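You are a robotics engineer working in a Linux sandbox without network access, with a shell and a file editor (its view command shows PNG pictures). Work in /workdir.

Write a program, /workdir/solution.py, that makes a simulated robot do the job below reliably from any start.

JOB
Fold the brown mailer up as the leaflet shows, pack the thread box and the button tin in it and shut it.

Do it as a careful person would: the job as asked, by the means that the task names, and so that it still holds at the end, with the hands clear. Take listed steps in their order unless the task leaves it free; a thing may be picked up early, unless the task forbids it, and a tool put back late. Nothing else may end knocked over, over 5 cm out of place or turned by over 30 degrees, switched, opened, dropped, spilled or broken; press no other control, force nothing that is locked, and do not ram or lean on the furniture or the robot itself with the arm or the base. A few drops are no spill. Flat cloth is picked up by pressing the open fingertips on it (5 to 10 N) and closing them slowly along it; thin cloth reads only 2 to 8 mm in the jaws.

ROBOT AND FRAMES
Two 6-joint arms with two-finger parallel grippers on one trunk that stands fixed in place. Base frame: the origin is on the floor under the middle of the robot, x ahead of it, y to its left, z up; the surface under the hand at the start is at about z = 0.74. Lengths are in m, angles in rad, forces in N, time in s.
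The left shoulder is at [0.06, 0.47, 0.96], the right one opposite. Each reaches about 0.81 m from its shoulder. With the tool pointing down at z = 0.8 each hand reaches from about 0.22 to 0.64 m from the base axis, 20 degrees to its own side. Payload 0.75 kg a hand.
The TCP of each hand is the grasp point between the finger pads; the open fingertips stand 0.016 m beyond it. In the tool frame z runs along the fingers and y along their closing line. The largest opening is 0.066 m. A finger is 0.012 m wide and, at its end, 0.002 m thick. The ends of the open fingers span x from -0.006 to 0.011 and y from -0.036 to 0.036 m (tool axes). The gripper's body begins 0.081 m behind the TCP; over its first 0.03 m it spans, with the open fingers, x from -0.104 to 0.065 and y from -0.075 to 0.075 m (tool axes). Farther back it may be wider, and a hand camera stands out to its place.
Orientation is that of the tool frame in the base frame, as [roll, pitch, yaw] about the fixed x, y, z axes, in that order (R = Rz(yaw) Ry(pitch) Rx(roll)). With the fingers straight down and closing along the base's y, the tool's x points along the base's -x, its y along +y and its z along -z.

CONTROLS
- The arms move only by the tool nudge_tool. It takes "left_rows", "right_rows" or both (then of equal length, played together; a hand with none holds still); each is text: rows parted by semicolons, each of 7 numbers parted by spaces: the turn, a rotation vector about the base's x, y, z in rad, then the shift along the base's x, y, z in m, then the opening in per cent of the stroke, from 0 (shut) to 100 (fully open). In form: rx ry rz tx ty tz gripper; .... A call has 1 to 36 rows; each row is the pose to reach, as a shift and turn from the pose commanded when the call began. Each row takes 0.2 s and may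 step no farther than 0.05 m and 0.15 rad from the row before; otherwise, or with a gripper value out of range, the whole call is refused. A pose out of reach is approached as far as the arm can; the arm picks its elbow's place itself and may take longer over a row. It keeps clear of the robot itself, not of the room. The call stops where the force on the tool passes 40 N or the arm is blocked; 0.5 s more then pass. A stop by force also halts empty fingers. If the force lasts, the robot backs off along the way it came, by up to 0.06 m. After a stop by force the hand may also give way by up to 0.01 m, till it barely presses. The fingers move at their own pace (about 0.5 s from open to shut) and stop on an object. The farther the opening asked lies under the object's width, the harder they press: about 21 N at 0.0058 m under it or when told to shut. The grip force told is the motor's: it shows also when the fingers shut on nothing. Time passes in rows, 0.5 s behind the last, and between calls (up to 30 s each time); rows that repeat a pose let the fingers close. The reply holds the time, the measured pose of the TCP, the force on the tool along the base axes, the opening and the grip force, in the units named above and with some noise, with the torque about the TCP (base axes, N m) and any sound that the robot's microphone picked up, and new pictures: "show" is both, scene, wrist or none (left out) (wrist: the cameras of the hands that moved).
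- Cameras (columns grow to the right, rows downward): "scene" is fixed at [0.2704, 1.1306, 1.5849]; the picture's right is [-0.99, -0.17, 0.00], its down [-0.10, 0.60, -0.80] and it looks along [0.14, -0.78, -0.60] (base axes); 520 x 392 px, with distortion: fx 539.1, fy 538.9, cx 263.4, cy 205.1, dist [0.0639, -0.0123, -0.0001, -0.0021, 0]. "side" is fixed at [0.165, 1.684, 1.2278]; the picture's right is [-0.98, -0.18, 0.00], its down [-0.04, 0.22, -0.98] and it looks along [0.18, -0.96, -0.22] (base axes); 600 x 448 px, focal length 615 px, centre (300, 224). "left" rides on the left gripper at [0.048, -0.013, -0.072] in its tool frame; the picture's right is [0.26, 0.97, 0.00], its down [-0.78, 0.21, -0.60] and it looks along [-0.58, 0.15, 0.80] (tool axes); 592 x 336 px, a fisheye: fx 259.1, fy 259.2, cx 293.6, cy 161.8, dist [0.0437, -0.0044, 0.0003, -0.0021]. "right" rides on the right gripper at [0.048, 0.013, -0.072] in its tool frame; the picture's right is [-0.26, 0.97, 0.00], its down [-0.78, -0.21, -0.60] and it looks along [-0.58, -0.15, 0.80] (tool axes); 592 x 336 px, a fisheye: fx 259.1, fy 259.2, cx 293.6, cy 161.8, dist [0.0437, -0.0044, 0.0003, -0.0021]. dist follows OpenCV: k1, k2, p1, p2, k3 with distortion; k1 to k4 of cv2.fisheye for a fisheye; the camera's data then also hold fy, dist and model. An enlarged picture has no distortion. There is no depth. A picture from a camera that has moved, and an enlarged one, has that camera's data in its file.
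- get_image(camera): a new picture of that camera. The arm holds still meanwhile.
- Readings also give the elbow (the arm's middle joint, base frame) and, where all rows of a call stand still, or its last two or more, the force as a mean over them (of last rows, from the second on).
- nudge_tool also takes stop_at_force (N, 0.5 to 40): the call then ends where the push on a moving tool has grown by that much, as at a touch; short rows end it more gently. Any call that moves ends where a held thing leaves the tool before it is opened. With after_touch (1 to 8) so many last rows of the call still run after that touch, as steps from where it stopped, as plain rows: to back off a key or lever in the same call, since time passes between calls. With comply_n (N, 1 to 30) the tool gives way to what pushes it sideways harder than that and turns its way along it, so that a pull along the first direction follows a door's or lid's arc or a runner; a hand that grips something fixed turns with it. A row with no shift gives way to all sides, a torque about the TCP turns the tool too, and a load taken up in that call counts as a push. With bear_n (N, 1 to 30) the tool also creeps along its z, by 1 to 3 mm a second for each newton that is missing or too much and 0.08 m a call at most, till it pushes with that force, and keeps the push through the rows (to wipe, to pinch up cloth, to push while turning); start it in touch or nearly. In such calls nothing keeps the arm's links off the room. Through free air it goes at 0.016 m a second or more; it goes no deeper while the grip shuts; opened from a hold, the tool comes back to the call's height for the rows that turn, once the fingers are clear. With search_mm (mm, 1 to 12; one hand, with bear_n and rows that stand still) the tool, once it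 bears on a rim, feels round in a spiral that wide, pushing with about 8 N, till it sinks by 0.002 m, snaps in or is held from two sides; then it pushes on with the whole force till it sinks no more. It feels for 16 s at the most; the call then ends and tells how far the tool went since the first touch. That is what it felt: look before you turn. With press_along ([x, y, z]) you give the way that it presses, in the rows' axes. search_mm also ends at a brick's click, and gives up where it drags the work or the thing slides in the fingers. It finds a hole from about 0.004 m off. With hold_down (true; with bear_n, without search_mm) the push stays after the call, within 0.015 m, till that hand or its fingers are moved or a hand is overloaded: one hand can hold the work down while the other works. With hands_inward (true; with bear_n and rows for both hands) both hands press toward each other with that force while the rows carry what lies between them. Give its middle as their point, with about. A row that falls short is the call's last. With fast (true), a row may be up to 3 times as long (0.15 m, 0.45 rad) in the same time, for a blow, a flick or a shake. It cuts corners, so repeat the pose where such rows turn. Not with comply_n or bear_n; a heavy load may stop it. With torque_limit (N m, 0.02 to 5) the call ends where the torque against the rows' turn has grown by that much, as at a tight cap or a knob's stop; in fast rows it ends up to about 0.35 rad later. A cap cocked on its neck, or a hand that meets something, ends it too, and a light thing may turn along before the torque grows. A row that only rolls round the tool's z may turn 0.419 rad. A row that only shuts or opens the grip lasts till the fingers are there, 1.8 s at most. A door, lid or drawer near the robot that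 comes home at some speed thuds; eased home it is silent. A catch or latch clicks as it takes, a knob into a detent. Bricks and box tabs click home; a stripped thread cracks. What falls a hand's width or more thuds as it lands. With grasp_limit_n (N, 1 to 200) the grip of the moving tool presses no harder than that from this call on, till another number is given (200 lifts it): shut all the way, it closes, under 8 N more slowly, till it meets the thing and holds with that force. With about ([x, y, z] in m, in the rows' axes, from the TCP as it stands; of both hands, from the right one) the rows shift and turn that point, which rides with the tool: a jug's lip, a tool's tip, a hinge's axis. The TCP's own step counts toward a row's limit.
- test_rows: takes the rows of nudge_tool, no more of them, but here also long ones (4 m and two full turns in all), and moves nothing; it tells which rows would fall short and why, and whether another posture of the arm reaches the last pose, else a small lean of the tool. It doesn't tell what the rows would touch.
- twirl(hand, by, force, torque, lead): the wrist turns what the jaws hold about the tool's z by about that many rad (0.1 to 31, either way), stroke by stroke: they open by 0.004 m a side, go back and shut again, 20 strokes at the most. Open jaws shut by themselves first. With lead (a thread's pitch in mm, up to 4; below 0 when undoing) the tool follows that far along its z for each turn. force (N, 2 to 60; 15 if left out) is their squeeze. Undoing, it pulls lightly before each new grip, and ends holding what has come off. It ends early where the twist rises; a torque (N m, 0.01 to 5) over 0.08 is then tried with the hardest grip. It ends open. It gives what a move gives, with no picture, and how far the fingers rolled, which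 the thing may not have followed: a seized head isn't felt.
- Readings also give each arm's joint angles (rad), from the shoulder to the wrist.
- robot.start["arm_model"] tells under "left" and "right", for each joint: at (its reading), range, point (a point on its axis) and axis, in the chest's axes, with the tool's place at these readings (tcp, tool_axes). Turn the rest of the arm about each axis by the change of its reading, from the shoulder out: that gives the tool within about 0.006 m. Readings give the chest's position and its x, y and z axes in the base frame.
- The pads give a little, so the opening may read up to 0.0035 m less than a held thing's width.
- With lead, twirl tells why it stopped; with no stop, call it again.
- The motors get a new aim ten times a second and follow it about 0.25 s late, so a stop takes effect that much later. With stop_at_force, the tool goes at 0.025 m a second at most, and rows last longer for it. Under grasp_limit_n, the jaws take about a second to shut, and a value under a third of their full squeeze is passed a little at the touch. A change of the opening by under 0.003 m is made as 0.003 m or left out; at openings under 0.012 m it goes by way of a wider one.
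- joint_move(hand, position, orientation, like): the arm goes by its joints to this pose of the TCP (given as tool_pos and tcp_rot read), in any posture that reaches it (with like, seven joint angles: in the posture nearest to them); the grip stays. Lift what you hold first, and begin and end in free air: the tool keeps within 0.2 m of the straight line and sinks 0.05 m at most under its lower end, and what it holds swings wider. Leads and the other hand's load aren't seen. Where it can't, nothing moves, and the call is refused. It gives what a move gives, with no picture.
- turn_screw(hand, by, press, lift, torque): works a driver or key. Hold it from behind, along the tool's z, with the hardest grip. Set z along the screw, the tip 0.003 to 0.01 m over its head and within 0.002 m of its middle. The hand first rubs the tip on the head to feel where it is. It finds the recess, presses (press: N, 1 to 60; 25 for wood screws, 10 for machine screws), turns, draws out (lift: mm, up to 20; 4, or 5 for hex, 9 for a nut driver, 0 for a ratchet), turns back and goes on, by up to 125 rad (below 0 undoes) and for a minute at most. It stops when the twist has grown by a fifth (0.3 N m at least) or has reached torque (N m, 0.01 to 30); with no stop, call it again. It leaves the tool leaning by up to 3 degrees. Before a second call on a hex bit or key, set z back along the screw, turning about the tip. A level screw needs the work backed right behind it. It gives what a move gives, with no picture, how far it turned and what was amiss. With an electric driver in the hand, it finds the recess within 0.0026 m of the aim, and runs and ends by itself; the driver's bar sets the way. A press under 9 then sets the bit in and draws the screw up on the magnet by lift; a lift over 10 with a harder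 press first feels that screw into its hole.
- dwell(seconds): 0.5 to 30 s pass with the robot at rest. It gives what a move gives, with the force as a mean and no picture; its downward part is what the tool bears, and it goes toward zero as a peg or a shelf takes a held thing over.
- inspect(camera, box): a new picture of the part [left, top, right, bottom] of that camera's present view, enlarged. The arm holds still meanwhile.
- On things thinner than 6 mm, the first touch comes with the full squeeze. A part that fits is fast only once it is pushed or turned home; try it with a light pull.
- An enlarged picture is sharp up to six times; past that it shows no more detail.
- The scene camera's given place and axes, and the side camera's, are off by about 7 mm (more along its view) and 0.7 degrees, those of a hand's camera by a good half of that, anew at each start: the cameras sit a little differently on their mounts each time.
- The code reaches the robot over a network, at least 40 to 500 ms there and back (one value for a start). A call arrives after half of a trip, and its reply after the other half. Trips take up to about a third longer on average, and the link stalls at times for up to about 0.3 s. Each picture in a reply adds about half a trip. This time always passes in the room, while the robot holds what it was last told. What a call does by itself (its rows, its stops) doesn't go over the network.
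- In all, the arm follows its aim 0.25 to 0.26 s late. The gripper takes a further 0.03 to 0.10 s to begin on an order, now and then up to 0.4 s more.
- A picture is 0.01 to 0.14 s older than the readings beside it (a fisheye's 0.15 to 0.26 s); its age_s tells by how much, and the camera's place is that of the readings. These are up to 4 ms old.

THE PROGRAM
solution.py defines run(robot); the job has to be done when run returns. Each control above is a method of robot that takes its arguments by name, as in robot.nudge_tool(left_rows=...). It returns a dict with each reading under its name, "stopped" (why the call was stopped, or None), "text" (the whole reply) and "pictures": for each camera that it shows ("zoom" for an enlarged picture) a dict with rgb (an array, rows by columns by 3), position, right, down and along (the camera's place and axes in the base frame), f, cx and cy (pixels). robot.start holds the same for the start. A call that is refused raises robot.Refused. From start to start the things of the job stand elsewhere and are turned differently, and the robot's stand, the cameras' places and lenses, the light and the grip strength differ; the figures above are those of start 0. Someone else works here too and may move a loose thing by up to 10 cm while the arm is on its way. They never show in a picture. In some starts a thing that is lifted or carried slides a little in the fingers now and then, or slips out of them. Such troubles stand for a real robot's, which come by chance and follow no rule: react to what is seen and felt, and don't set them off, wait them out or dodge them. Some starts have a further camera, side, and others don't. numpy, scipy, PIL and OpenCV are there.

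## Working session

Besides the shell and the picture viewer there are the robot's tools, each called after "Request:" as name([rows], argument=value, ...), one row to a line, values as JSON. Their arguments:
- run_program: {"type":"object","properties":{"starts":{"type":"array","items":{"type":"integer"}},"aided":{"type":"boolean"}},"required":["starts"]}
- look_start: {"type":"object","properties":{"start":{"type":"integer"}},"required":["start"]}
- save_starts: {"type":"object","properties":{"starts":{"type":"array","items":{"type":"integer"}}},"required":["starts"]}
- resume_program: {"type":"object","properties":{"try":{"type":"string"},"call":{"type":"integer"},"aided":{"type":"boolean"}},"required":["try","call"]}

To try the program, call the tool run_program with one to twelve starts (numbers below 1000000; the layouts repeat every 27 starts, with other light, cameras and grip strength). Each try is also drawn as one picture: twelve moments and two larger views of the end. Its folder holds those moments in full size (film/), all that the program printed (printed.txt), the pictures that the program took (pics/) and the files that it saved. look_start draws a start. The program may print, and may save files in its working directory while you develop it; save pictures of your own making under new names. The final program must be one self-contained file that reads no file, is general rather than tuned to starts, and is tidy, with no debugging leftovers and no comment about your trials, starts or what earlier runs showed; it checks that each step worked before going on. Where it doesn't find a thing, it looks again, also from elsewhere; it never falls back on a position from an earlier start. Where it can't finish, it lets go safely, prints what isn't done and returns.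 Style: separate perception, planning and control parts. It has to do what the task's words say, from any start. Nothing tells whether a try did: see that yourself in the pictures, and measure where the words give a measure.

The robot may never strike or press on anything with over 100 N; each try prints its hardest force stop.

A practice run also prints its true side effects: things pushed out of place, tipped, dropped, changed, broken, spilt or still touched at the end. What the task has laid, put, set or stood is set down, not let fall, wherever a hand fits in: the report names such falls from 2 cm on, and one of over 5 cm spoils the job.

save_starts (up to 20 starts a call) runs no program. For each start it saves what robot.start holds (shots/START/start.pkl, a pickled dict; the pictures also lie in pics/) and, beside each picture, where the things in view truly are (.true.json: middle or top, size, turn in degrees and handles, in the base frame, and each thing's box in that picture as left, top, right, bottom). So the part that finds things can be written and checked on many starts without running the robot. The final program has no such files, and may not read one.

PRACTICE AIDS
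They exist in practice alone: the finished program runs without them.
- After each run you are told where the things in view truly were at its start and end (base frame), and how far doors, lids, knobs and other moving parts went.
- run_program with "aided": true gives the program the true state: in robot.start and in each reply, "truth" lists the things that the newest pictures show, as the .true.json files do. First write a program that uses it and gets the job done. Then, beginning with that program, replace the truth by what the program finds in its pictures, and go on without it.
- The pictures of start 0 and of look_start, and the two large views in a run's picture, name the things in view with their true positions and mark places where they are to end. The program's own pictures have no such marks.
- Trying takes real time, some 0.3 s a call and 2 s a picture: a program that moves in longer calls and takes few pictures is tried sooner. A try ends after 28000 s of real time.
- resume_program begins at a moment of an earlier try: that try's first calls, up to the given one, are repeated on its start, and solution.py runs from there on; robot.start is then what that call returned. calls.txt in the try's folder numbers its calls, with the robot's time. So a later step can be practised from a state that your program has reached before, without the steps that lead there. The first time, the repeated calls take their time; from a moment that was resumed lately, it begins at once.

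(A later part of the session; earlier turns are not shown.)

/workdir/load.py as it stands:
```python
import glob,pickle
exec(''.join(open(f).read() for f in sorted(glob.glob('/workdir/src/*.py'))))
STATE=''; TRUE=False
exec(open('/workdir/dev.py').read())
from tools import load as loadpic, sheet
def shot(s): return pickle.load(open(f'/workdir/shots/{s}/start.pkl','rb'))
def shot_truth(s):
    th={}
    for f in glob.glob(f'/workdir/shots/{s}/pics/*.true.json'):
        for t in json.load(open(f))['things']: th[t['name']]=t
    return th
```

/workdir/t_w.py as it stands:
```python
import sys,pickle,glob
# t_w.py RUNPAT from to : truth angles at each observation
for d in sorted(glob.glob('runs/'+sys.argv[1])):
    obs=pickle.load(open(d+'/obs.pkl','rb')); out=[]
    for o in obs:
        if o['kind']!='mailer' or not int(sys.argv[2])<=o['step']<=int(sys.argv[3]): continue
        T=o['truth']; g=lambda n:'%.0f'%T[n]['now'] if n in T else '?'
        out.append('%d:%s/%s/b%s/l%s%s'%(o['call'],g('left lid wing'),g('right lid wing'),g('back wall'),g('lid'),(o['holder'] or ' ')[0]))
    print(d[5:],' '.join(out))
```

```bash
cd /workdir && tail -60 runs/076_start109/say.txt; python3 t_w.py '076*' 15 18 2>&1 | tail -70; cat dev.py
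```

```text
 O[263] q0.75 (368 216 y-1) d(-1 1 0)  back=73/73 RBE=88/88
#7 [263] t520 fold the right front ear in
 O[271] q0.77 (368 217 y-1) d(-1 2 0)  back=73/73 RFE=73/83
#8 [271] t545 raise the right side
 O[284] q0.72 (368 218 y-0) d(0 1 -0)  RO=50/? RFE=73/84
 O[286] q0.72 (368 218 y-0) d(0 1 -0)  RO=50/48 RFE=73/84
 O[288] q0.72 (368 218 y-0) d(0 1 -0)  RO=50/48 RFE=73/84
#9 [288] t577 roll the right side in
 O[292] q0.71 (355 93 y1) d(-2 1 1)  RFE=73/83
 O[294] q0.73 (356 93 y1) d(-1 1 1)  RFE=72/83
 O[301] q0.91 (356 94 y0) d(-1 2 0)  back=92/90 RFE=72/83
  > stroke_side [306]
  [310] heard click
 O[322] q0.92 (356 98 y1) d(-1 1 -0)  
#10 [322] t655 raise the left side
 O[329] q0.89 (356 97 y1) d(1 2 -0)  
 O[339] q0.83 (355 90 y0) d(-0 1 0)  LFE=91/97
  > lay_wing_back [339]
 O[356] q0.75 (360 89 y-0) d(2 2 1)  LO=50/? LFE=91/97 LW=0/7
#11 [356] t715 roll the left side in
  > stroke_side [361]
  [365] heard click
 O[375] q0.80 (357 88 y1) d(1 2 1)  LT=84/90 LI=96/89 LW=0/7
#12 [375] t758 pack the thread box
 O[382] q0.83 (356 88 y0) d(0 1 0)  LT=84/90 LI=96/89 LW=1/7
 G[385] thread box q0.92 uv(10 -180) z753 t0 d(-0 2 1)
 G[388] thread box q1.06 uv(10 -181) z753 t0 d(1 1 -0)
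 O[395] q0.92 (356 88 y0) d(0 1 0)  LT=84/90 LW=1/7
 O[407] q0.89 (356 89 y0) d(-0 2 0)  LT=84/90 LI=96/89 LW=1/7
 G[407] thread box q1.06 uv(-2 -24) z752 t0 d(-1 -1 1)
#13 [407] t828 make room for the button tin
 O[415] q0.87 (354 82 y2) d(1 2 0)  LT=84/90 LW=1/7
 G[415] thread box q1.05 uv(6 47) z752 t0 d(0 0 0)
#14 [415] t852 pack the button tin
 G[418] button tin q0.83 uv(-76 -193) z752 t0 d(-1 4 0)
 G[421] button tin q1.01 uv(-76 -196) z752 t0 d(-0 1 0)
 O[430] q0.91 (354 81 y3) d(1 1 1)  LT=84/90 LW=1/7
 O[442] q0.90 (353 81 y3) d(0 1 1)  LT=84/90 LW=2/7
 G[442] button tin q0.62 uv(2 -14) z751 t0 d(1 9 0)
#15 [442] t915 fold the left wing in
 O[450] q0.88 (353 80 y2) d(0 -1 0)  LW=2/7
 O[463] q0.89 (350 81 y2) d(0 1 -0)  LT=84/90 LI=96/89 LW=29/26
 RECOVER[463] it did not hold
 O[467] q0.90 (351 81 y2) d(1 1 -0)  LT=84/90 LI=96/89 LW=27/26
 O[477] q0.83 (356 91 y0) d(1 0 0)  LI=96/89
 O[484] q0.84 (356 93 y-0) d(1 1 -0)  LT=84/90 LI=96/89
 O[490] q0.74 (356 93 y-1) d(1 -1 0)  
 O[505] q0.84 (354 92 y-1) d(1 1 -0)  LT=84/90 LI=96/89 LW=27/25
 RECOVER[505] it did not hold
 O[509] q0.88 (354 92 y-1) d(1 1 -0)  LT=84/90 LI=96/89 LW=27/25
 O[515] q0.87 (354 93 y-1) d(1 -1 1)  
 O[528] q0.85 (352 94 y-3) d(0 1 0)  LT=84/90 LI=96/89 LW=30/27
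 RECOVER[528] it did not hold
 O[532] q0.89 (353 94 y-3) d(1 1 0)  LT=84/90 LI=96/89 LW=28/27
 O[538] q0.91 (354 93 y-3) d(1 -0 0)  
 O[552] q0.81 (353 93 y-4) d(1 1 0)  LT=84/90 LI=96/89 LW=27/27
 RECOVER[552] it did not hold
 O[556] q0.61 (352 93 y-4) d(0 1 0)  LT=84/90 LI=96/89 LW=27/27
 O[560] q0.84 (352 94 y-4) d(0 2 0)  LT=84/90 LI=96/89 LW=27/27
FAILURE Failure it did not hold experiment:2220 go:2212 carry_out:2061
076_start108 405:5/-1/b90/l-1r 419:89/-1/b?/l-1  426:89/-1/b90/l-1l 438:89/-1/b90/l-0l 452:89/91/b?/l-1  465:89/91/b?/l? 
076_start109 450:7/-1/b89/l-1r 463:26/-1/b?/l0  467:26/-1/b?/l0  477:26/-1/b91/l0r 484:26/-1/b?/l0  490:26/-1/b91/l0r 505:25/-1/b?/l0  509:25/-1/b?/l0  515:25/-1/b90/l0r 528:27/-1/b?/l1  532:27/-1/b?/l1  538:27/-1/b90/l1r 552:27/-1/b?/l0  556:27/-1/b?/l0  560:27/-1/b90/l0 
076_start111 416:4/-1/b90/l-1r 431:88/-1/b?/l-1  439:88/-1/b90/l-1l 451:88/-1/b89/l-1l 465:88/93/b?/l-1  481:89/93/b?/l? 
076_start113 447:6/-1/b90/l-1r 462:91/-1/b?/l-1  469:91/-1/b90/l-1l 481:91/-1/b89/l-1l 495:91/90/b?/l-1  508:89/90/b?/l? 
076_start115 419:7/-0/b90/l-1r 433:89/-0/b?/l-1  440:89/-0/b90/l-1l 451:89/-1/b90/l0l 464:89/90/b?/l-1  477:89/90/b?/l? 
076_start116 409:7/-1/b89/l-1r 423:89/-1/b?/l-1  430:89/-1/b90/l-1l 442:89/-1/b90/l-0l 455:89/39/b?/l1  459:89/39/b?/l1  468:89/39/b91/l1l 481:89/89/b?/l-1  497:89/89/b?/l? 
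076_start119 
076_start120 412:6/-1/b90/l-1r 425:88/-1/b?/l-1  433:88/-1/b90/l-1l 445:88/-1/b89/l-1l 458:88/92/b?/l-1  468:88/91/b89/l-1l 475:88/91/b?/l-1  488:89/91/b?/l? 
076_start122 491:7/-1/b90/l-0r 506:88/-1/b?/l-1  513:88/-1/b89/l-1l 524:88/-1/b90/l1l 537:88/89/b?/l-1  550:89/89/b?/l? 
076_start128 414:7/-1/b89/l-1r 428:89/-1/b?/l-1  435:89/-1/b90/l-1l 446:89/-1/b89/l0l 461:89/90/b?/l-1  477:89/90/b?/l? 
076_start131 449:6/-1/b90/l-1r 464:90/-1/b?/l-1  471:90/-1/b90/l-1l 483:90/-1/b90/l1l 498:90/92/b?/l-1  514:89/92/b?/l? 
076_start134 432:5/-1/b89/l-1r 447:88/-1/b?/l-1  454:88/-1/b90/l-1l 466:88/-1/b90/l1l 481:88/90/b?/l-1  494:89/90/b?/l? 

# ---- development harness
import pickle, zlib, base64, json, traceback
np.set_printoptions(precision=1, suppress=True, linewidth=200)
class Spy:
    def __init__(s, robot, calls=0): s._r=robot; s.start=robot.start; s.Refused=robot.Refused; s.calls=calls; s.log=[]; s.obs=[]; s.truth={}; s.arms=None; s.t=0; s._t(robot.start)
    def _t(s,r):
        s.t=r.get('t',s.t)
        for t in r.get('truth',[]): s.truth[t['name'].replace('brown mailer ','')]=dict(t,call=s.calls)
    def __getattr__(s,n):
        f=getattr(s._r,n)
        def g(**kw):
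            r=f(**kw); s.calls+=1; s._t(r)
            e=dict(call=s.calls,fn=n,kw={k:v for k,v in kw.items() if not k.endswith('rows')},moved=[k[:-5] for k in kw if k.endswith('rows')],r={k:v for k,v in r.items() if k!='pictures'},
                   where=[(x.name,x.lineno) for x in traceback.extract_stack()[-8:-1]])
            if s.arms:
                e['hands']={k:dict(aim=h.aim.copy(),cmd=h.command.copy(),heading=h.heading.copy(),trim=h.trim.copy(),offsets=h.offsets.copy(),mount=h.mount.copy(),joints=h.joints.copy(),grip=h.grip) for k,h in s.arms.hands.items()}
                e['frame']=s.job.mailer.frame
            s.log.append(e)
            if r.get('heard'): say('  [%d] heard %s'%(s.calls,r['heard']))
            if r.get('stopped'): say('  [%d] %s'%(s.calls,'(left tool)' if 'left the tool' in r['stopped'] else r['stopped'][11:70]))
            return r
        return g
LOG=[]
def say(*a): LOG.append(' '.join(map(str,a)))
def checkpoint(job,name):
    A=job.arms; sp=A.robot; r=A.reply; A.robot=A.reply=None
    class P(pickle.Pickler):
        def reducer_override(s,o):
            if isinstance(o,type) and o.__name__ in CLASSES: return str,('@'+o.__name__,)
            if type(o).__name__ in CLASSES and not isinstance(o,type): return dict,(),None,None,iter([('@',type(o).__name__)]+list(o.__dict__.items()))
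            return NotImplemented
    with open(f'ck_{name}.pkl','wb') as f: P(f).dump((sp.calls,job))
    A.robot,A.reply=sp,r
CLASSES=('Job','Arms','Hand','Kinematics','Mailer','Good','Skills')
def loadobj(o,seen=None):
    seen={} if seen is None else seen
    if isinstance(o,(dict,list)) and id(o) in seen: return seen[id(o)]
    if isinstance(o,dict) and '@' in o:
        x=seen[id(o)]=object.__new__(globals()[o['@']]); x.__dict__.update({k:loadobj(v,seen) for k,v in o.items() if k!='@'}); return x
    if isinstance(o,dict): x=seen[id(o)]={}; x.update({k:loadobj(v,seen) for k,v in o.items()}); return x
    if isinstance(o,list): return [loadobj(v,seen) for v in o]
    return o
def begin(robot):
    if STATE:
        calls,o=pickle.loads(zlib.decompress(base64.b64decode(STATE))); job=loadobj(o); sp=Spy(robot,calls); job.arms.robot=sp
    else:
        sp=Spy(robot); job=Job(sp); job.cams={c:{k:v for k,v in d.items() if k!='rgb'} for c,d in robot.start['pictures'].items() if c in('scene','side')}; job.at=0
    sp.arms=job.arms; sp.job=job; return job
def sh(k): return ''.join(w[0] for w in k.split()).upper() if ' ' in k else k
TN={n:n+' wall' for n in('front','back','left outer','right outer','left inner','right inner')}
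TN.update({'left top':'left wall top','right top':'right wall top','left wing':'left lid wing','right wing':'right lid wing','tuck':'tuck flap'})
def fing(job,hand,tag=''):
    Mi=inverse(job.mailer.frame); w=hand.width/2+.0003
    f=lambda T:' '.join('(%.0f %.0f %.0f)'%tuple(p) for p in apply(Mi@T,[[0,w,0],[0,-w,0]] if w>.002 else [[0,0,0]])*1000)
    say(' ',hand.side[0],tag,f(hand.tip),'miss (%.0f %.0f %.0f)'%tuple(Mi[:3,:3]@(hand.tip-hand.goal)[:3,3]*1000),'w%.1f'%(hand.width*1000),'F(%.0f %.0f %.0f)'%tuple(Mi[:3,:3]@hand.force))
def zoom(job,c,half=.24,at=(0,0,.05)):
    p=Picture(dict(job.cams[c],rgb=np.zeros((4,4,3)))); P=apply(job.mailer.frame,at); px=p.project(P); r=p.focal[0]*half/np.linalg.norm(P-p.frame[:3,3])
    W,H=(520,392) if c=='scene' else (600,448)
    b=[int(max(0,px[0]-r)),int(max(0,px[1]-r*.75)),int(min(W,px[0]+r)),int(min(H,px[1]+r*.75))]
    return job.arms.robot.inspect(camera=c,box=b)['pictures']['zoom']
def fresh(job,c0): return {k:t for k,t in job.arms.robot.truth.items() if t['call']>c0}
def angles_of(T): return {n:T[TN.get(n,n)]['now'] for n in PANELS if TN.get(n,n) in T}
def line(T,only=None):
    m=T.get('brown mailer')
    return ('(%.0f %.0f %.0f y%.0f t%.0f) '%(*np.array(m['centre'])*1000,m['yaw']+90,m['tilt']) if m else '(?) ')+' '.join('%s=%.0f'%(sh(n),a) for n,a in angles_of(T).items() if (only is None and abs(a)>2) or (only and only(n,a)))
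def snap(job,cams=('side','scene'),half=.17,at=(0,0,.05),tag=''):
    c0=job.arms.robot.calls
    for c in cams:
        if c in job.cams: zoom(job,c,half,at)
    say('  S[%d]'%job.arms.robot.calls,tag,line(fresh(job,c0)))
def jpeg(a): return cv2.imencode('.png',np.asarray(a,np.uint8))[1].tobytes()
look0=Arms.look
def look(self,hand):
    name=hand.side
    raw={}; P=Picture.__init__
    def init(s,data,frame=None): raw.update(data); P(s,data,frame)
    Picture.__init__=init
    try: p=look0(self,hand)
    finally: Picture.__init__=P
    p.raw=dict(raw,rgb=jpeg(raw['rgb']),name=name); return p
Arms.look=look
def record(job,pictures,kind,changed,T):
    sp=job.arms.robot
    sp.obs.append(dict(call=sp.calls,kind=kind,changed=changed,step=job.at,frame=job.mailer.frame.copy(),angles=dict(job.mailer.angles),fixed=set(job.mailer.fixed),truth=T,holder=job.holder and job.holder.side,
        pics=[(p.raw,p.frame) for p in pictures],hands={k:(h.joints.copy(),h.width,h.offsets) for k,h in job.arms.hands.items()}))
def since(job,n):
    sp=job.arms.robot; return fresh(job,[e['call'] for e in sp.log if e['fn']=='get_image'][-n]-1)
measure0,note0,recover0,track0,locate0=Job.measure,Job.note,Job.recover,track,locate
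LAST={}
def track(*a): LAST['t']=track0(*a); return LAST['t']
def measure(job,pictures,changed,enough):
    sp=job.arms.robot; T=since(job,len(pictures)); record(job,pictures,'mailer',changed,T); old=dict(job.mailer.angles)
    ok=measure0(job,pictures,changed,enough); m,q=LAST['t']; t=T.get('brown mailer'); A=angles_of(T); yaw=np.degrees(rotvec(m.frame[:3,:3])[2]); few=len(changed)<9
    say(' O[%d] q%.2f (%.0f %.0f y%.0f)'%(sp.calls,q,*m.frame[:2,3]*1000,yaw),'d(%.0f %.0f %.0f)'%(*(m.frame[:2,3]-t['centre'][:2])*1000,yaw-t['yaw']-90) if t else '','t%.0f'%t['tilt'] if t and t['tilt']>2 else '',
        ' '.join('%s=%.0f/%s'%(sh(n),a,'%.0f'%A[n] if n in A else '?') for n,a in m.angles.items() if (few and n in changed) or abs(a-old[n])>4 or abs(a-A.get(n,a))>5))
    return ok
def note(job,good,pictures):
    ok=q=note0(job,good,pictures); T=since(job,len(pictures)); record(job,pictures,'good',good.name,T); t=T.get(good.name); f=good.frame
    say(' G[%d]'%job.arms.robot.calls,good.name,'q%.2f'%q,'' if good.frame is None else 'uv(%.0f %.0f)'%tuple(job.place_in_mailer(good)[:2]),
        '' if t is None else 'z%.0f t%.0f'%(t['centre'][2]*1000,t['tilt']),'' if t is None or f is None else 'd(%.0f %.0f %.0f)'%(*(f[:2,3]-t['centre'][:2])*1000,0 if good.round else (np.degrees(rotvec(f[:3,:3])[2])-t['yaw']+90)%180-90))
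    return ok
def trouble(e): return '%s %s'%(str(e)[:90],' '.join('%s:%d'%(f.name,f.lineno) for f in traceback.extract_tb(e.__traceback__)[1:] if f.name not in('play','move','follow','line')))
def recover(job,changed):
    import sys; e=sys._getframe(1).f_locals.get('trouble'); say(' RECOVER[%d]'%job.arms.robot.calls,trouble(e) if isinstance(e,Exception) else e)
    if STRICT: raise RuntimeError('strict')
    recover0(job,changed)
STRICT=False
Job.measure,Job.note,Job.recover=measure,note,recover
read0=Hand.read
def read(s,r): read0(s,r); s.force=np.array(r[s.side+'_ft_force'])
Hand.read=read
Hand.anchored=True; Mailer.fixed=set()
def tell(n):
    f=getattr(Skills,n)
    def g(s,*a): say('  >',n,'[%d]'%s.arms.robot.calls); return f(s,*a)
    setattr(Skills,n,g)
for n in ('stroke_side','hold_ear','loosen_side','lay_wing_back','drag','put_back'): tell(n)
def go(job,last=99):
    if job.places is None: job.survey(); job.observe()
    S=job.steps()
    for k,s in enumerate(S):
        if job.at<=k<=last:
            job.at=k; checkpoint(job,'%02d'%k); say('#%d [%d] t%.0f %s'%(k,job.arms.robot.calls,job.arms.robot.t,s[0])); job.carry_out(s); job.at=k+1
    if last==99: job.clear_hands()
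def run(robot):
    job=begin(robot); out='DONE'
    try: experiment(job)
    except Exception as e: out='FAILURE %s %s'%(type(e).__name__,trouble(e)); say(out)
    checkpoint(job,'end'); pickle.dump(job.arms.robot.log,open('log.pkl','wb')); pickle.dump(job.arms.robot.obs,open('obs.pkl','wb'))
    open('say.txt','w').write('\n'.join(LOG)+'\n'); print('step',job.at,out[:200])
```

```bash
cd /workdir && cat lg2.py; python3 lg2.py 076_start109 left 450 463; python3 lg2.py 076_start108 left 405 419;  python3 lg2.py 076_start116 right 442 455; python3 lg2.py 076_start116 right 468 481; ls runs/076_start109 runs/076_start109/film
```

```text
import sys
from load import *
# lg2.py RUNPAT side from to : per-call fingertips in the mailer frame
np.set_printoptions(precision=1,suppress=True,linewidth=200)
d=glob.glob('runs/'+sys.argv[1])[0]; s=sys.argv[2]
log=pickle.load(open(d+'/log.pkl','rb')); H=Hand(s,shot(20)); c,o=pickle.load(open(d+'/ck_end.pkl','rb')); H=loadobj(o).arms.hands[s]
f=lambda T,w:' '.join('(%.0f %.0f %.1f)'%tuple(p) for p in apply(Mi@T,[[0,w/2,0],[0,-w/2,0]] if w>.012 else [[0,0,0]])*1000)
for e in log:
    r=e['r']
    if int(sys.argv[3])<=e['call']<=int(sys.argv[4]) and s+'_joint angles' in r:
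        h=e['hands'][s]; H.read(r); H.aim=h['aim']; Mi=inverse(e['frame']); w=[x for x in e['where'] if x[0] not in('play','g','move','follow')]
        print(e['call'],w[-1][0][:9],''.join(m[0] for m in e['moved']),f(H.tip,H.width),'miss(%.0f %.0f %.0f)'%tuple(Mi[:3,:3]@(H.tip-H.goal)[:3,3]*1000),'F(%.0f %.0f %.0f)'%tuple(Mi[:3,:3]@H.force),'w%.1f g%.0f'%(H.width*1000,r[s+'_grip_force']),(r['stopped'] or '')[11:60],r.get('heard') or '')
451 call l (119 163 109.6) (69 163 109.8) miss(-2 1 -3) F(-0 1 3) w49.5 g0  
452 call l (119 116 111.4) (69 116 111.4) miss(-1 -1 -2) F(-6 1 3) w49.5 g0  
453 call l (62 59 111.1) (16 58 111.3) miss(1 1 -2) F(-6 4 3) w46.0 g0  
454 call l (55 47 110.8) (35 47 110.9) miss(-0 1 -2) F(-5 5 2) w20.3 g0  
455 call  (55 46 110.2) (35 46 110.3) miss(0 0 -3) F(-4 1 2) w20.3 g0  
456 call l (46 132 111.0) (-2 133 111.3) miss(-4 1 -2) F(7 -2 -7) w48.4 g0  
457 call r (46 132 111.0) (-2 133 111.3) miss(-4 1 -2) F(6 -2 -7) w48.4 g0  
458 call r (45 133 111.6) (-3 133 111.6) miss(-4 1 -1) F(7 -2 -5) w48.4 g0  
459 call r (45 133 111.6) (-3 133 111.6) miss(-4 1 -1) F(6 -0 -6) w48.4 g0  
460 call l (20 146 184.4) (8 103 232.8) miss(-1 -0 -0) F(1 -1 -5) w65.9 g0  
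461 call r (20 146 186.1) (8 103 234.5) miss(-0 -0 2) F(2 -1 -4) w65.9 g0  
406 call l (120 163 110.0) (70 163 110.1) miss(-2 1 -3) F(3 -1 2) w49.6 g0  
407 call l (118 116 111.1) (69 116 111.2) miss(-1 -0 -2) F(-7 3 3) w49.6 g0  
408 call l (119 116 113.3) (70 117 113.4) miss(0 -0 0) F(-7 2 3) w49.6 g0  
409 call l (60 60 109.6) (15 60 109.9) miss(-0 2 -3) F(-7 5 4) w45.6 g0  
410 call l (57 49 110.4) (37 49 110.5) miss(2 3 -3) F(-7 6 2) w20.2 g1  
411 call  (58 48 111.1) (38 47 111.1) miss(3 1 -2) F(-4 3 2) w20.2 g0  
412 call l (48 132 113.9) (-0 132 113.8) miss(-2 0 1) F(7 -2 -7) w48.2 g0  
413 call r (48 133 113.6) (-1 133 113.6) miss(-2 1 1) F(7 -2 -6) w48.2 g0  
414 call r (47 133 113.4) (-1 133 113.4) miss(-2 1 0) F(7 -2 -6) w48.2 g0  
415 call r (48 133 114.2) (-1 133 114.1) miss(-2 1 1) F(6 -2 -6) w48.2 g0  
416 call l (20 148 183.4) (7 104 231.9) miss(-2 2 -0) F(-0 -1 -5) w66.1 g0  
417 call r (21 147 185.8) (8 104 234.2) miss(-1 1 2) F(1 0 -5) w66.1 g0  
443 call r (74 -163 114.4) (124 -163 114.8) miss(2 -1 2) F(-8 -3 3) w49.9 g0  
444 call r (70 -118 113.2) (120 -118 113.0) miss(1 -1 0) F(-10 -5 3) w49.9 g0  
445 call r (30 -72 110.4) (75 -74 110.9) miss(15 -15 -2) F(-8 -12 3) w45.7 g0  
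446 call r (49 -57 113.2) (69 -58 113.4) miss(14 -11 0) F(-8 -9 5) w20.2 g0  
447 call  (48 -56 113.0) (69 -57 113.2) miss(13 -10 -0) F(-4 -7 4) w20.2 g0  
448 call r (-1 -134 109.5) (50 -134 109.2) miss(-1 -3 -4) F(9 5 -6) w51.2 g0  
449 call l (-2 -135 109.0) (49 -135 108.6) miss(-2 -3 -4) F(9 5 -8) w51.2 g0  
450 call l (-2 -135 109.0) (49 -135 108.6) miss(-2 -3 -4) F(8 4 -7) w51.2 g0  
451 call l (-2 -135 110.0) (50 -134 109.7) miss(-1 -3 -3) F(9 5 -6) w51.2 g0  
452 call l (-2 -134 110.7) (49 -134 110.3) miss(-2 -3 -3) F(6 3 -4) w51.2 g0  
453 call r (-3 -105 231.3) (3 -149 182.9) miss(0 -1 -2) F(2 1 -6) w66.0 g0  
469 call r (71 -164 108.5) (121 -164 108.3) miss(-1 -2 -5) F(-0 -1 4) w50.0 g0  
470 call r (70 -117 112.6) (120 -117 112.8) miss(0 -0 -0) F(-10 -6 4) w50.0 g0  
471 call r (17 -61 110.6) (63 -61 110.9) miss(3 -4 -2) F(-8 -8 4) w45.8 g1  
472 call r (37 -49 111.6) (58 -49 111.6) miss(2 -3 -1) F(-8 -9 3) w20.2 g0  
473 call  (37 -47 110.9) (57 -47 111.0) miss(2 -1 -2) F(-6 -5 3) w20.2 g0  
474 call r (-2 -134 109.3) (49 -134 108.9) miss(-2 -2 -4) F(9 7 -6) w51.1 g0  
475 call l (-2 -134 109.8) (49 -133 109.4) miss(-2 -2 -3) F(9 6 -6) w51.1 g0  
476 call l (-3 -134 109.2) (49 -134 108.8) miss(-2 -2 -4) F(8 6 -6) w51.1 g0  
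477 call l (-3 -134 109.2) (49 -134 108.8) miss(-2 -2 -4) F(7 6 -6) w51.1 g0  
478 call l (-2 -134 111.1) (49 -134 110.7) miss(-2 -2 -2) F(6 4 -5) w51.1 g0  
479 call r (3 -104 230.0) (11 -149 181.9) miss(0 -1 -3) F(2 1 -6) w66.0 g0  
runs/076_start109:
calls.txt
ck_00.pkl
ck_01.pkl
ck_02.pkl
ck_03.pkl
ck_04.pkl
ck_05.pkl
ck_06.pkl
ck_07.pkl
ck_08.pkl
ck_09.pkl
ck_10.pkl
ck_11.pkl
ck_12.pkl
ck_13.pkl
ck_14.pkl
ck_15.pkl
ck_end.pkl
film
film.png
log.pkl
obs.pkl
pics
printed.txt
say.txt
solution.py

runs/076_start109/film:
00_0s.png
01_44s.png
02_95s.png
03_136s.png
04_192s.png
05_298s.png
06_416s.png
07_641s.png
08_751s.png
09_854s.png
10_1056s.png
11_1183s.png
```

```bash
cd /workdir && cat src/b_models.py | sed -n 1,150p
```

```text
# ---------------------------------------------------------------- models

CARD = 3 * MM
OPENING = 0.066
FULL_GRIP = 200  # the grasp limit that is none
TIP = np.array([2.5, 0, 17]) * MM  # middle between the fingertips, in the tool frame


class Panel:
    """A stiff panel of the blank. The mailer's frame has its origin in the middle of the
    floor panel, x toward the lid and y to the left; a positive angle folds a panel up."""

    def __init__(self, parent, pivot, outward, outline, creases):
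        self.parent = parent
        self.pivot = np.append(pivot, 0) * MM
        self.axis = np.cross(np.append(outward, 0), UP)
        self.outline = np.c_[outline, np.zeros(len(outline))] * MM
        self.creases = creases  # indices of the outline's sides that are no cut edges


def mailer_panels():
    def both(half):
        return half + [(x, -y) for x, y in half[::-1]]

    def across(half):
        return half + [(-x, y) for x, y in half[::-1]]

    panels = {
        "floor": Panel(None, (0, 0), (0, 0), both([(-51.5, 88.2), (51.5, 88.2)]), {0, 1, 2, 3}),
        "front": Panel("floor", (-51.5, 0), (-1, 0),
                       both([(-101, 3), (-104, 8), (-110.5, 10), (-110.5, 85.5), (-51.5, 85.5)]), {3, 4, 5}),
        "back": Panel("floor", (51.5, 0), (1, 0), both([(51.5, 85.5), (110.4, 85.5)]), {0, 1, 2, 3}),
        "lid": Panel("back", (110.4, 0), (1, 0), both([(110.4, 77.5), (210.2, 77.5)]), {0, 1, 2, 3}),
        "tuck": Panel("lid", (210.2, 0), (1, 0),
                      both([(210.2, 72.7), (241, 72.6), (249.5, 70.9), (256.4, 66), (261.2, 59), (262.9, 51)]), {11}),
    }
    ear = [(55, 84.8), (55, 128.5), (58.5, 132), (93, 132), (107, 108), (108.5, 84.8)]
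    wing = [(113.5, 76.8), (113.8, 83), (119.6, 97.3), (135, 112.8), (155, 126.6), (186, 126.6), (203.7, 76.8)]
    for side, s in SIDES.items():
        def add(name, parent, y, outline, creases):
            panels[f"{side} {name}"] = Panel(parent, (0, s * y), (0, s), [(a, s * b) for a, b in outline], creases)

        add("outer", "floor", 88.2, across([(53, 88.2), (53, 147.2)]), {1, 3})
        add("top", f"{side} outer", 147.2, across([(49, 147.2), (49, 154.2)]), {1, 3})
        add("inner", f"{side} top", 154.2, across([(49, 154.2), (46, 211.3), (10, 211.3), (10, 214.3)]), {2, 3, 4, 7})
        add("front ear", "front", 84.8, [(-a, b) for a, b in ear], {5})
        add("back ear", "back", 84.8, ear, {5})
        add("wing", "lid", 76.8, wing, {6})
    return panels


PANELS = mailer_panels()
CREASES = list(PANELS)[1:]  # each is named for the panel that it turns
FLAPS = [name for name in CREASES if name.endswith(("ear", "wing", "tuck"))]


def panel_frames(angles):
    """Where each panel's part of the flat blank has gone, for crease angles in degrees."""
    frames = {}
    for name, panel in PANELS.items():
        if panel.parent is None:
            frames[name] = np.eye(4)
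        else:
            turn = turn_about(panel.pivot, panel.axis * np.radians(angles.get(name, 0.0)))
            frames[name] = frames[panel.parent] @ turn
    return frames


def rim_samples(panel, spacing=4 * MM):
    """Points along a panel's outline, their outward normals, and whether they lie on a cut edge."""
    ring, points, normals, cut = panel.outline, [], [], []
    sense = np.sign(np.cross(ring, np.roll(ring, -1, 0))[:, 2].sum())
    for i, (a, b) in enumerate(zip(ring, np.roll(ring, -1, 0))):
        count = max(1, int(np.linalg.norm(b - a) / spacing))
        points += [a + (b - a) * (k + 0.5) / count for k in range(count)]
        normals += [sense * np.cross(unit(b - a), UP)] * count
        cut += [i not in panel.creases and count > 1] * count
    return np.array(points), np.array(normals), np.array(cut)


RIM, RIM_NORMALS, RIM_CUT = (np.concatenate(parts) for parts in zip(*map(rim_samples, PANELS.values())))
RIM_PANEL = np.repeat(np.arange(len(PANELS)), [len(rim_samples(panel)[0]) for panel in PANELS.values()])


def inside_outline(outline, points):
    x, y = points[..., 0, None], points[..., 1, None]
    (x0, y0), (x1, y1) = outline[:, :2].T, np.roll(outline, -1, 0)[:, :2].T
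    crosses = ((y0 > y) != (y1 > y)) & (x < x0 + (y - y0) * (x1 - x0) / (y1 - y0 + 1e-15))
    return crosses.sum(-1) % 2 == 1


def panel_distance(name, frame, points):
    """Distance of points from a panel whose part of the flat blank has gone to `frame`."""
    local, ring = apply(inverse(frame), points), PANELS[name].outline[:, :2]
    sides, offsets = np.roll(ring, -1, 0) - ring, local[:, None, :2] - ring
    along = np.clip((offsets * sides).sum(-1) / (sides ** 2).sum(-1), 0, 1)
    aside = np.linalg.norm(offsets - along[..., None] * sides, axis=-1).min(1) * ~inside_outline(ring, local)
    return np.hypot(aside, local[:, 2]) - CARD / 2


def blank_border():
    """Samples of the flat blank's outer border, on its upper face."""
    free = RIM_CUT & ~np.any([inside_outline(p.outline, RIM + 5 * MM * RIM_NORMALS) for p in PANELS.values()], axis=0)
    return RIM[free] + UP * CARD / 2, RIM_NORMALS[free]


def finger_border():
    """Points and tangents of the open fingers' ends, as the hand's own camera sees them."""
    near, far, outer = np.array([[7.5, 33.3, 17.2], [-2.4, 33.3, 17.2], [7.5, 35.5, 17.2]]) * MM
    up_outer, up_far = np.array([0.208, 0.41, -1]), np.array([-0.348, 0.093, -1])
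    rise, part = np.arange(3, 36, 2)[:, None] * MM, np.linspace(0.2, 0.8, 6)[:, None]
    points = np.vstack([outer + rise * up_outer, near + part * (far - near), far + rise * up_far])
    tangents = unit(np.vstack([0 * rise - up_outer, 0 * part + far - near, 0 * rise + up_far]))
    mirror = np.array([1, -1, 1])
    return np.vstack([points, points * mirror]), np.vstack([tangents, -tangents * mirror])


def frustum(low, high):
    """A lattice through a solid between two rectangles, each (height behind the fingertips,
    least x, most x, least y, most y) in mm, in the axes of the tool."""
    def spread(a, b):
        return np.linspace(a, b, int(abs(b - a) / 18) + 2)

    points = []
    for height in spread(low[0], high[0]):
        _, x0, x1, y0, y1 = np.add(low, np.subtract(high, low) * (height - low[0]) / (high[0] - low[0]))
        points += [(x, y, -height) for x in spread(x0, x1) for y in spread(y0, y1)]
    return np.array(points) * MM


FINGER = np.vstack([frustum((0, -5, 5, 0, 2.5), (62, -28, 18, 6, 27)),
                    frustum((70, -26, 16, 6, 27), (80, -23, 14, 6, 27))])
PALM = [frustum((86, -30, 25, -76, 76), (116, -30, 25, -76, 76)),  # the fingers' rail
        frustum((130, -37, 28, -26, 26), (225, -37, 28, -28, 28)),  # the wrist
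        frustum((113, -112, -64, -22, 22), (158, -102, -32, -22, 22)),  # what stands out opposite the camera
        frustum((80, 38, 64, -25, 25), (105, 25, 60, -25, 25))]  # the camera


def hand_parts(tip, width):
    """Points of a hand's convex parts; the two fingers come first."""
    finger = FINGER + [0, width / 2, 0]
    return [apply(tip, part) for part in (finger, finger * [1, -1, 1], *PALM)]


def hand_points(tip, width):
    return np.vstack(hand_parts(tip, width))


def platform_distance(points):
    """Distance of points from the robot's own platform, which overhangs the table."""
```

```bash
cd /workdir && cat src/e_control.py
```

```text
# ---------------------------------------------------------------- control: the arms

FRICTION = np.array([3, 13, 11, 6, 8, 8]) * 1e-3  # how far each joint trails its command, rad
STIFFNESS = np.array([45, 265, 227, 10.4, 37, 10.4])  # N m a radian
MOST_TRIM = np.array([0.08, 0.03, 0.03, 0.2, 0.08, 0.08])  # as much as some 10 N at the fingertips need
ROW_TIME = 0.2
NO_LOAD = np.zeros((0, 3))


def step_length(a, b):
    """The step between two poses, as a part of the longest that a row may take."""
    return max(np.linalg.norm((b - a)[:3, 3]) / 0.048, np.linalg.norm(rotvec(b[:3, :3] @ a[:3, :3].T)) / 0.145)


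def short_steps(commands, steps):
    """The steps (for each hand a pose and a grip), with the too long ones split."""
    out = []
    for step in steps:
        parts = int(max(step_length(commands[hand], step[hand][0]) for hand in step)) + 1
        out += [{hand: (between(commands[hand], goal, (i + 1) / parts), grip) for hand, (goal, grip) in step.items()}
                for i in range(parts)]
        commands = {hand: goal for hand, (goal, _) in step.items()}
    return out


class Hand:
    """One arm. Poses given to it are true poses of the point between the fingertips."""

    def __init__(self, side, start):
        self.side = side
        self.kinematics = Kinematics(start, side)
        self.offsets, self.trim, self.heading = np.zeros(6), np.zeros(6), np.zeros(6)
        self.push, self.pushing_finger = np.zeros(3), 0
        self.load = NO_LOAD  # points of what the hand carries
        self.read(start)
        self.aim, self.grip, self.anchored = self.joints.copy(), 100.0, False
        self.told_mount = inverse(self.kinematics.forward(self.joints)) @ Picture(start["pictures"][side]).told
        self.mount = self.seen_mount = self.told_mount
        self.mount_weight = np.diag(1 / MOUNT_SPREAD)
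        self.command = self.kinematics.forward(self.joints + self.sag(self.joints))

    def read(self, reply):
        self.joints = np.array(reply[f"{self.side}_joint angles"])[Kinematics.JOINTS]
        self.width = reply[f"{self.side}_gripper_width"]
        if self.width < 0.03:  # narrower than any good
            self.load = NO_LOAD

    def tip_at(self, joints):
        return self.kinematics.forward(joints + self.offsets) @ pose(position=TIP)

    def joints_for(self, tip):
        joints = self.kinematics.solve(tip @ pose(position=-TIP))
        return None if joints is None else joints - self.offsets

    def joints_near(self, tip):
        """Joint angles for a pose; at the end of the arm's reach or by the platform, for that pose leaned a little."""
        def room(pose_):
            return min(self.margin(pose_), 10 * platform_distance(hand_points(pose_, self.grip * OPENING / 100)) - 0.04)

        leaned = tip
        for lean in np.radians([2, 4, 6, 8]):
            if room(leaned) > 0.04:
                break
            axes = [rot(UP * way) @ [lean, 0, 0] for way in np.radians(range(0, 360, 30))]
            leaned = max((turn_about(tip[:3, 3], axis) @ tip for axis in axes), key=room)
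        return self.joints_for(leaned)

    def margin(self, tip):
        return self.kinematics.margin(self.joints_for(tip))

    @property
    def tip(self):
        return self.tip_at(self.joints)

    @property
    def goal(self):
        return self.tip_at(self.aim)

    @property
    def camera(self):
        return self.kinematics.forward(self.joints + self.offsets) @ self.mount

    def parts(self):
        """Points of the convex parts of hand and forearm, as they stand."""
        elbow, _, wrist = self.kinematics.chain(self.joints)[1][2:5]
        forearm = np.linspace(elbow, wrist, 6)[:, None] + 0.04 * np.vstack([np.eye(3), -np.eye(3)])
        return hand_parts(self.tip, self.width) + [forearm.reshape(-1, 3)]

    def sag(self, joints):
        """What to add to the joints' command against their sagging under the arm's weight."""
        upper, fore = np.sin(joints[1] + self.kinematics.crook), np.sin(joints[1] + joints[2])
        return -np.array([0, 0.012 * upper + 0.009 * fore, 0.007 * fore, 0, 0, 0])

    def strain(self, joints):
        """What to add to the joints' command so that the pushing finger exerts its push."""
        lever = self.kinematics.forward(joints)[:3, :3] @ (TIP + [0, self.pushing_finger * self.width / 2, 0])
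        return self.kinematics.jacobian(joints).T @ np.r_[self.push, np.cross(lever, self.push)] / STIFFNESS

    def command_for(self, joints):
        """Take `joints` as the next aim; the pose to command for it, leading each joint by its friction."""
        self.heading = np.clip(self.heading + (joints - self.aim) / (0.03 if self.push.any() else 0.003), -1, 1)
        self.aim = joints
        lead = self.sag(joints) + self.strain(joints) + self.trim + FRICTION * self.heading
        return self.kinematics.forward(joints + lead)

    def rows(self, steps):
        """The text of one call's rows, from pairs of a pose to command and a grip."""
        begin, self.command = self.command, steps[-1][0]
        rows = [(*rotvec(c[:3, :3] @ begin[:3, :3].T), *(c - begin)[:3, 3], grip) for c, grip in steps]
        return ";".join(" ".join(f"{x:.6f}" for x in row) for row in rows)

    def halted(self):
        """A stop has made the measured pose the commanded one."""
        self.aim, self.command = self.joints.copy(), self.kinematics.forward(self.joints)
        self.trim, self.push = np.zeros(6), np.zeros(3)

    def correct(self, bearing, gain=0.8):
        """Trim the command by what the hand misses of its aim, except along the direction it bears on."""
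        level = self.joints_for(shifted(self.goal, bearing * (bearing @ (self.tip - self.goal)[:3, 3])))
        miss = (self.aim if level is None else level) - self.joints
        overshot = (miss * self.heading < 0) & (np.abs(miss) > 0.002)
        self.heading = np.where(overshot, -np.sign(self.heading), self.heading)
        self.trim = np.clip(self.trim + gain * miss * np.where(overshot, 0.5, 1), -MOST_TRIM, MOST_TRIM)

    def row_counts(self, tips, speed):
        counts = []
        for a, b in zip([self.goal, *tips], tips):
            turn = np.linalg.norm(rotvec(b[:3, :3] @ a[:3, :3].T))
            way = max(np.linalg.norm((b - a)[:3, 3]), turn * 0.1)
            counts.append(max(1, int(np.ceil(max(way / (speed * ROW_TIME), turn / 0.1) - 0.01))))
        return counts

    def line(self, tips, speed=0.1):
        """Joint angles, row by row, along straight lines through the poses."""
        rows = [self.joints_near(between(a, b, (k + 1) / count))
                for a, b, count in zip([self.goal, *tips], tips, self.row_counts(tips, speed)) for k in range(count)]
        if min(self.kinematics.margin(joints) for joints in rows) < 0:
            raise Failure(f"the {self.side} hand cannot reach {np.round(tips[-1][:3, 3], 3)}")
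        return rows

    def swing(self, postures):
        """Joint angles, row by row, on the joints' direct ways through the postures."""
        rows = []
        for a, b in zip([self.aim] + postures, postures):
            rates = [self.kinematics.jacobian(joints) @ (b - a) for joints in np.linspace(a, b, 5)]
            count = int(max(max(np.linalg.norm(r[:3]) / 0.033, np.linalg.norm(r[3:]) / 0.11) for r in rates)) + 1
            rows += list(np.linspace(a, b, count + 1)[1:])
        return rows


class Arms:
    """Both arms and the cameras."""

    def __init__(self, robot):
        self.robot = robot
        self.hands = {side: Hand(side, robot.start) for side in SIDES}
        self.left, self.right = self.hands["left"], self.hands["right"]
        self.reply, self.clicks = None, 0

    def call(self, control, **arguments):
        """Use one of the robot's moving controls and take in its readings."""
        try:
            self.reply = getattr(self.robot, control)(**arguments)
        except self.robot.Refused as refusal:
            raise Stopped(f"a move was refused: {refusal}") from refusal
        self.clicks += "click" in (self.reply.get("heard") or "")
        for hand in self.hands.values():
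            hand.read(self.reply)

    def anchor(self, hand, command=None):
        """Make the commanded pose known by giving it outright; where that is refused, the measured one has to do."""
        command = hand.command_for(hand.aim) if command is None else command
        hand.command, hand.anchored = hand.kinematics.forward(hand.joints), False
        with suppress(Stopped):
            self.call("joint_move", hand=hand.side, position=command[:3, 3].tolist(),
                      orientation=Rotation.from_matrix(command[:3, :3]).as_euler("xyz").tolist(),
                      like=np.insert(hand.joints, 2, 0.0).tolist())
            hand.anchored = not self.reply["stopped"]
            hand.command = command if hand.anchored else hand.kinematics.forward(hand.joints)

    def give_up(self, reason):
        """A stop has reset both hands' commands."""
        for hand in self.hands.values():
            hand.halted()
            self.anchor(hand)
        raise Stopped(reason)

    def play(self, paths, grips=None, **options):
        """Run rows of joint angles; `paths` maps hands to their rows, `grips` gives a grip for each row."""
        steps = []
        for k in range(max(len(path) for path in paths.values())):
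            for hand in paths if grips is not None else ():
                hand.grip = grips[k]
            steps.append({hand: (hand.command_for(path[min(k, len(path) - 1)]), hand.grip)
                          for hand, path in paths.items()})
        while steps:
            steps = short_steps({hand: hand.command for hand in steps[0]}, steps)
            rows = {f"{hand.side}_rows": hand.rows([step[hand] for step in steps[:36]]) for hand in steps[0]}
            self.call("nudge_tool", **rows, **options)
            stopped, done = self.reply["stopped"] or "", 36
            if "left the tool" in stopped:
                done = int(stopped.split("row ")[1].split()[0])
                steps = self.take_up(steps, done)
            elif stopped or "out of reach" in self.reply["text"]:
                self.give_up(stopped or "a hand could not follow its way")
            else:
                steps = steps[done:]

    def take_up(self, steps, done):
        """Card that slides between the fingers stops a call and resets both hands' commands: restore
        them, and give the steps that remain."""
        idle = {hand: (hand.command, hand.grip) for hand in self.hands.values() if hand not in steps[0]}
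        for hand in idle:
            self.anchor(hand, hand.kinematics.forward(hand.joints))
        for hand, (command, _) in steps[done - 1].items():
            self.anchor(hand, command)
        return [{**step, **idle} for step in steps[done:] or steps[-1:]]

    def move(self, hand, *tips, speed=0.1, widths=None, **options):
        """Go along straight lines through the poses, with the fingers `widths` apart at them."""
        grips = None
        if widths is not None:
            ends = np.cumsum([0, *hand.row_counts(tips, speed)])
            at_ends = [hand.grip, *(100 * np.array(widths) / OPENING)]
            grips = np.interp(np.arange(ends[-1]) + 1, ends, at_ends).clip(0, 100)
        self.play({hand: hand.line(tips, speed)}, grips, **options)

    def move_together(self, tips, speed):
        """Take hands along straight lines to their poses, in step."""
        count = max(hand.row_counts([tip], speed)[0] for hand, tip in tips.items())
        self.play({hand: hand.line([between(hand.goal, tip, (k + 1) / count) for k in range(count)], 2 * speed)
                   for hand, tip in tips.items()})

    def other(self, hand):
        return self.right if hand is self.left else self.left

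    def travel(self, hand, tip, mailer):
        """Go to a pose through free air."""
        hand.trim, hand.push = np.zeros(6), np.zeros(3)
        self.play({hand: hand.swing(plan_travel(hand, tip, mailer, self.other(hand)))})
        if not hand.anchored or np.linalg.norm((hand.tip - hand.goal)[:3, 3]) > 0.014:
            self.anchor(hand)

    def set_grip(self, hand, width, **options):
        hand.grip = float(np.clip(100 * width / OPENING, 0, 100))
        self.play({hand: [hand.aim] * 3}, **options)

    def settle(self, hand, bearing=np.zeros(3)):
        """Trim the command until the hand is where it is aimed, except along the direction it bears on."""
        for _ in range(2):
            miss = (hand.tip - hand.goal)[:3, 3]
            if np.linalg.norm(miss - bearing * (bearing @ miss)) < 2 * MM:
                break
            hand.correct(bearing)
            self.play({hand: [hand.aim]})

    def press(self, hand, force, finger=0, aside=0):
        """Bear down where the hand stands with about that force, and push with the vector `aside`."""
        hand.push, hand.pushing_finger = aside - UP * force, finger
        hand.heading = np.clip(hand.strain(hand.aim) / FRICTION, -1, 1)
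        self.play({hand: [hand.aim] * 2})

    def wait(self, seconds):
        self.call("dwell", seconds=seconds)
        if self.reply["stopped"]:
            self.give_up(self.reply["stopped"])

    def look(self, hand):
        picture = Picture(self.robot.get_image(camera=hand.side)["pictures"][hand.side], hand.camera)
        picture.hide(hand.parts()[:2] + self.other(hand).parts())
        return picture

    def look_over_scene(self):
        picture = Picture(self.robot.get_image(camera="scene")["pictures"]["scene"])
        picture.hide(self.left.parts() + self.right.parts())
        return picture
```

```bash
cd /workdir && sed -n '/#10/,$p' runs/076_start119/say.txt; python3 lg2.py 076_start119 left 305 345; sed -n '/^#[45] /,/^#6/p;/^#11/,/^#12/p' runs/076_start122/say.txt
```

```text
#10 [270] t589 raise the left side
 O[277] q0.96 (357 99 y1) d(1 1 -0)  RT=84/94 RI=96/86
 O[285] q0.89 (355 93 y-0) d(-1 1 -0) t3 RT=84/94 RI=96/86
  > lay_wing_back [285]
 O[303] q0.82 (359 93 y-0) d(1 1 -0)  LO=49/? LW=0/7 RT=84/94 RI=96/86
#11 [303] t649 roll the left side in
  > stroke_side [308]
  [313] heard click
  > hold_ear [315]
  > loosen_side [320]
 O[336] q0.61 (323 117 y10) d(-2 23 -1)  LI=96/63 LW=0/7 RT=84/96 RI=96/85
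 O[338] q0.41 (326 99 y10) d(1 5 -1)  LI=96/63 LW=0/7 RT=84/96 RI=96/85
 O[340] q0.49 (324 109 y11) d(-2 15 -0)  LI=96/63 LW=1/7 RT=84/96 RI=96/85
 RECOVER[340] the mailer is not to be made out observe:1815
 O[347] q0.56 (345 83 y11) d(2 -1 0)  LT=84/50 LI=96/63 LW=1/7 RT=84/94 RI=96/85
 O[351] q0.50 (344 84 y11) d(1 0 0)  LO=90/52 LT=84/50 LI=96/63 LW=1/7 RT=84/94 RI=96/85
 O[355] q0.45 (344 87 y11) d(1 3 0)  LO=90/52 LT=84/50 LI=96/63 LW=1/7 RT=84/94 RI=96/85
 O[359] q0.51 (345 83 y11) d(2 -1 -0)  lid=-2/-1 tuck=-2/-1 LT=84/50 LI=96/63 LW=9/7 RT=84/94 RI=96/85 RW=-2/1
 O[363] q0.47 (344 89 y10) d(1 5 -1)  lid=-1/-1 tuck=-6/-1 LO=90/52 LT=84/50 LI=96/63 LW=9/7 RT=84/94 RI=96/85 RW=-3/1
 O[367] q0.46 (344 87 y11) d(1 3 0)  lid=-2/-1 tuck=-6/-1 LO=90/52 LT=84/50 LI=96/63 LW=4/7 RT=84/94 RI=96/85 RW=-3/1
FAILURE Failure the mailer is not to be made out experiment:2220 go:2212 carry_out:2059 recover:2195 recover:1917 observe:1815
305 call l (-11 58 92.8) (-11 123 93.3) miss(1 3 -1) F(-7 9 2) w65.6 g0  
306 call l (-12 52 31.1) (-12 95 30.9) miss(0 -2 -0) F(2 -2 6) w43.2 g0  
307 call l (-12 63 13.4) (-12 89 15.2) miss(-0 -1 2) F(-8 8 10) w25.7 g8  
308 call l (-10 81 13.5) miss(2 -4 2) F(9 -11 -4) w8.3 g29  
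309 call l (-12 75 12.8) (-12 89 11.9) miss(0 -3 1) F(6 -7 -3) w14.8 g1  
310 call l (-12 76 29.9) (-12 91 29.9) miss(-2 -2 -2) F(-1 -0 -8) w14.6 g1  
311 call l (-13 82 31.4) miss(-3 -3 -1) F(-1 -1 -4) w8.3 g19  
312 call l (-12 82 27.6) miss(-2 -3 7) F(-3 2 27) w8.7 g20  
313 call r (-12 82 27.2) miss(-2 -3 6) F(-4 2 27) w8.7 g20  click
314 call r (-12 82 27.2) miss(-2 -3 6) F(-3 4 28) w8.7 g19  
315 call r (-12 82 27.2) miss(-2 -3 6) F(-3 3 27) w8.7 g20  
316 call r (-12 82 27.3) miss(-2 -3 6) F(-4 3 26) w8.7 g20  
317 call r (-12 82 27.3) miss(-2 -3 6) F(-3 3 27) w8.7 g20  
318 call r (-12 82 27.3) miss(-2 -3 6) F(-4 2 26) w8.7 g20  
319 call r (-13 78 27.0) miss(-3 -7 6) F(-3 1 21) w8.7 g20  
320 call r (-13 78 27.0) miss(-3 -7 6) F(-5 2 23) w8.7 g20  
321 call l (-14 42 59.9) (-14 105 60.1) miss(-2 -1 -1) F(-0 0 -6) w63.6 g0  
322 call l (-13 55 28.7) (-13 96 28.7) miss(-1 1 -2) F(3 -2 5) w41.7 g0  
323 call l (-12 65 9.9) (-12 91 11.7) miss(0 1 -1) F(-5 8 2) w25.2 g0  
324 call l (-17 80 7.6) miss(-5 -4 -4) F(10 -15 -6) w9.2 g30  
325 call l (-17 80 7.6) miss(-5 -4 -4) F(8 -15 -6) w9.2 g30  
326 call l (-14 71 10.1) (-14 97 8.7) miss(-2 -1 -2) F(6 -7 -6) w26.2 g0  
327 call l (-27 71 61.5) (-26 99 60.2) miss(-7 -2 -5) F(7 -11 -12) w27.4 g3  
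328 call l (-20 82 67.5) miss(-8 -2 -5) F(-9 6 -1) w10.0 g30  
329 call l (-16 81 68.5) miss(-4 -3 -3) F(-5 -0 -11) w9.9 g30  
330 call l (-13 82 70.1) miss(-1 -2 -2) F(1 -7 -11) w10.0 g30  
331 call l (-12 84 62.1) miss(-0 -0 2) F(-2 -4 4) w9.5 g30  
332 call l (-17 85 53.9) miss(-5 1 -6) F(2 -6 -1) w9.2 g30  
333 call  (-18 85 53.4) miss(-6 1 -7) F(2 -10 0) w9.2 g30  
334 call l (-18 82 90.0) miss(-6 -2 -10) F(3 -11 -24) w11.4 g30  
335 call l (12 147 182.7) (2 103 231.1) miss(-2 -0 -2) F(10 -3 -2) w66.0 g0  
337 call l (-26 221 218.1) (-77 180 228.8) miss(-1 1 -0) F(9 -3 2) w66.0 g0  
339 call l (-4 265 236.2) (-37 208 236.1) miss(-1 0 -2) F(-7 4 -4) w66.0 g0  
341 call r (-3 265 237.4) (-36 208 237.3) miss(-1 -0 -1) F(-6 4 -4) w66.0 g0  
342 call r (-3 265 237.4) (-36 208 237.3) miss(-1 -0 -1) F(-5 3 -3) w66.0 g0  
343 call r (-3 265 237.9) (-35 208 237.8) miss(-0 -0 -1) F(-5 3 -3) w66.0 g0  
344 call l (17 148 182.2) (6 104 230.3) miss(2 1 -2) F(-8 1 1) w66.0 g0  
345 call r (18 147 183.0) (8 103 231.4) miss(4 0 -1) F(-5 2 1) w66.0 g0  
#4 [154] t279 fold the left back ear in
 O[160] q0.98 (359 204 y2) d(-4 1 -0)  
 O[170] q0.99 (376 213 y2) d(-1 1 -0)  
 O[180] q0.92 (373 212 y1) d(-3 -0 -1)  back=71/70 LBE=88/92
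#5 [180] t328 fold the left front ear in
 O[190] q0.92 (390 192 y-8) d(-3 -1 -1)  back=72/72 LFE=51/50
 RECOVER[190] it did not hold
 O[197] q0.89 (374 208 y-0) d(-4 1 -0)  front=88/? back=72/? LFE=54/50
 O[206] q0.91 (367 216 y1) d(-9 4 -0)  
 O[216] q0.84 (373 211 y1) d(-3 -1 -0)  back=73/72 LFE=96/91
#6 [216] t406 fold the right back ear in
#11 [331] t608 roll the left side in
  > stroke_side [336]
  [341] heard click
  > hold_ear [343]
  > loosen_side [349]
  [355] row 3 (left hand): the force on the tool passed its limit a
 RECOVER[357] stopped in row 3 (left hand): the force on the tool passed its limit at 40 N (the readings roll_side:1953 let_go:1369 give_up:1197
 O[369] q0.88 (334 100 y6) d(-4 1 0)  LT=84/78 LW=1/7 RT=84/92 RI=96/87
#12 [369] t681 pack the thread box
```

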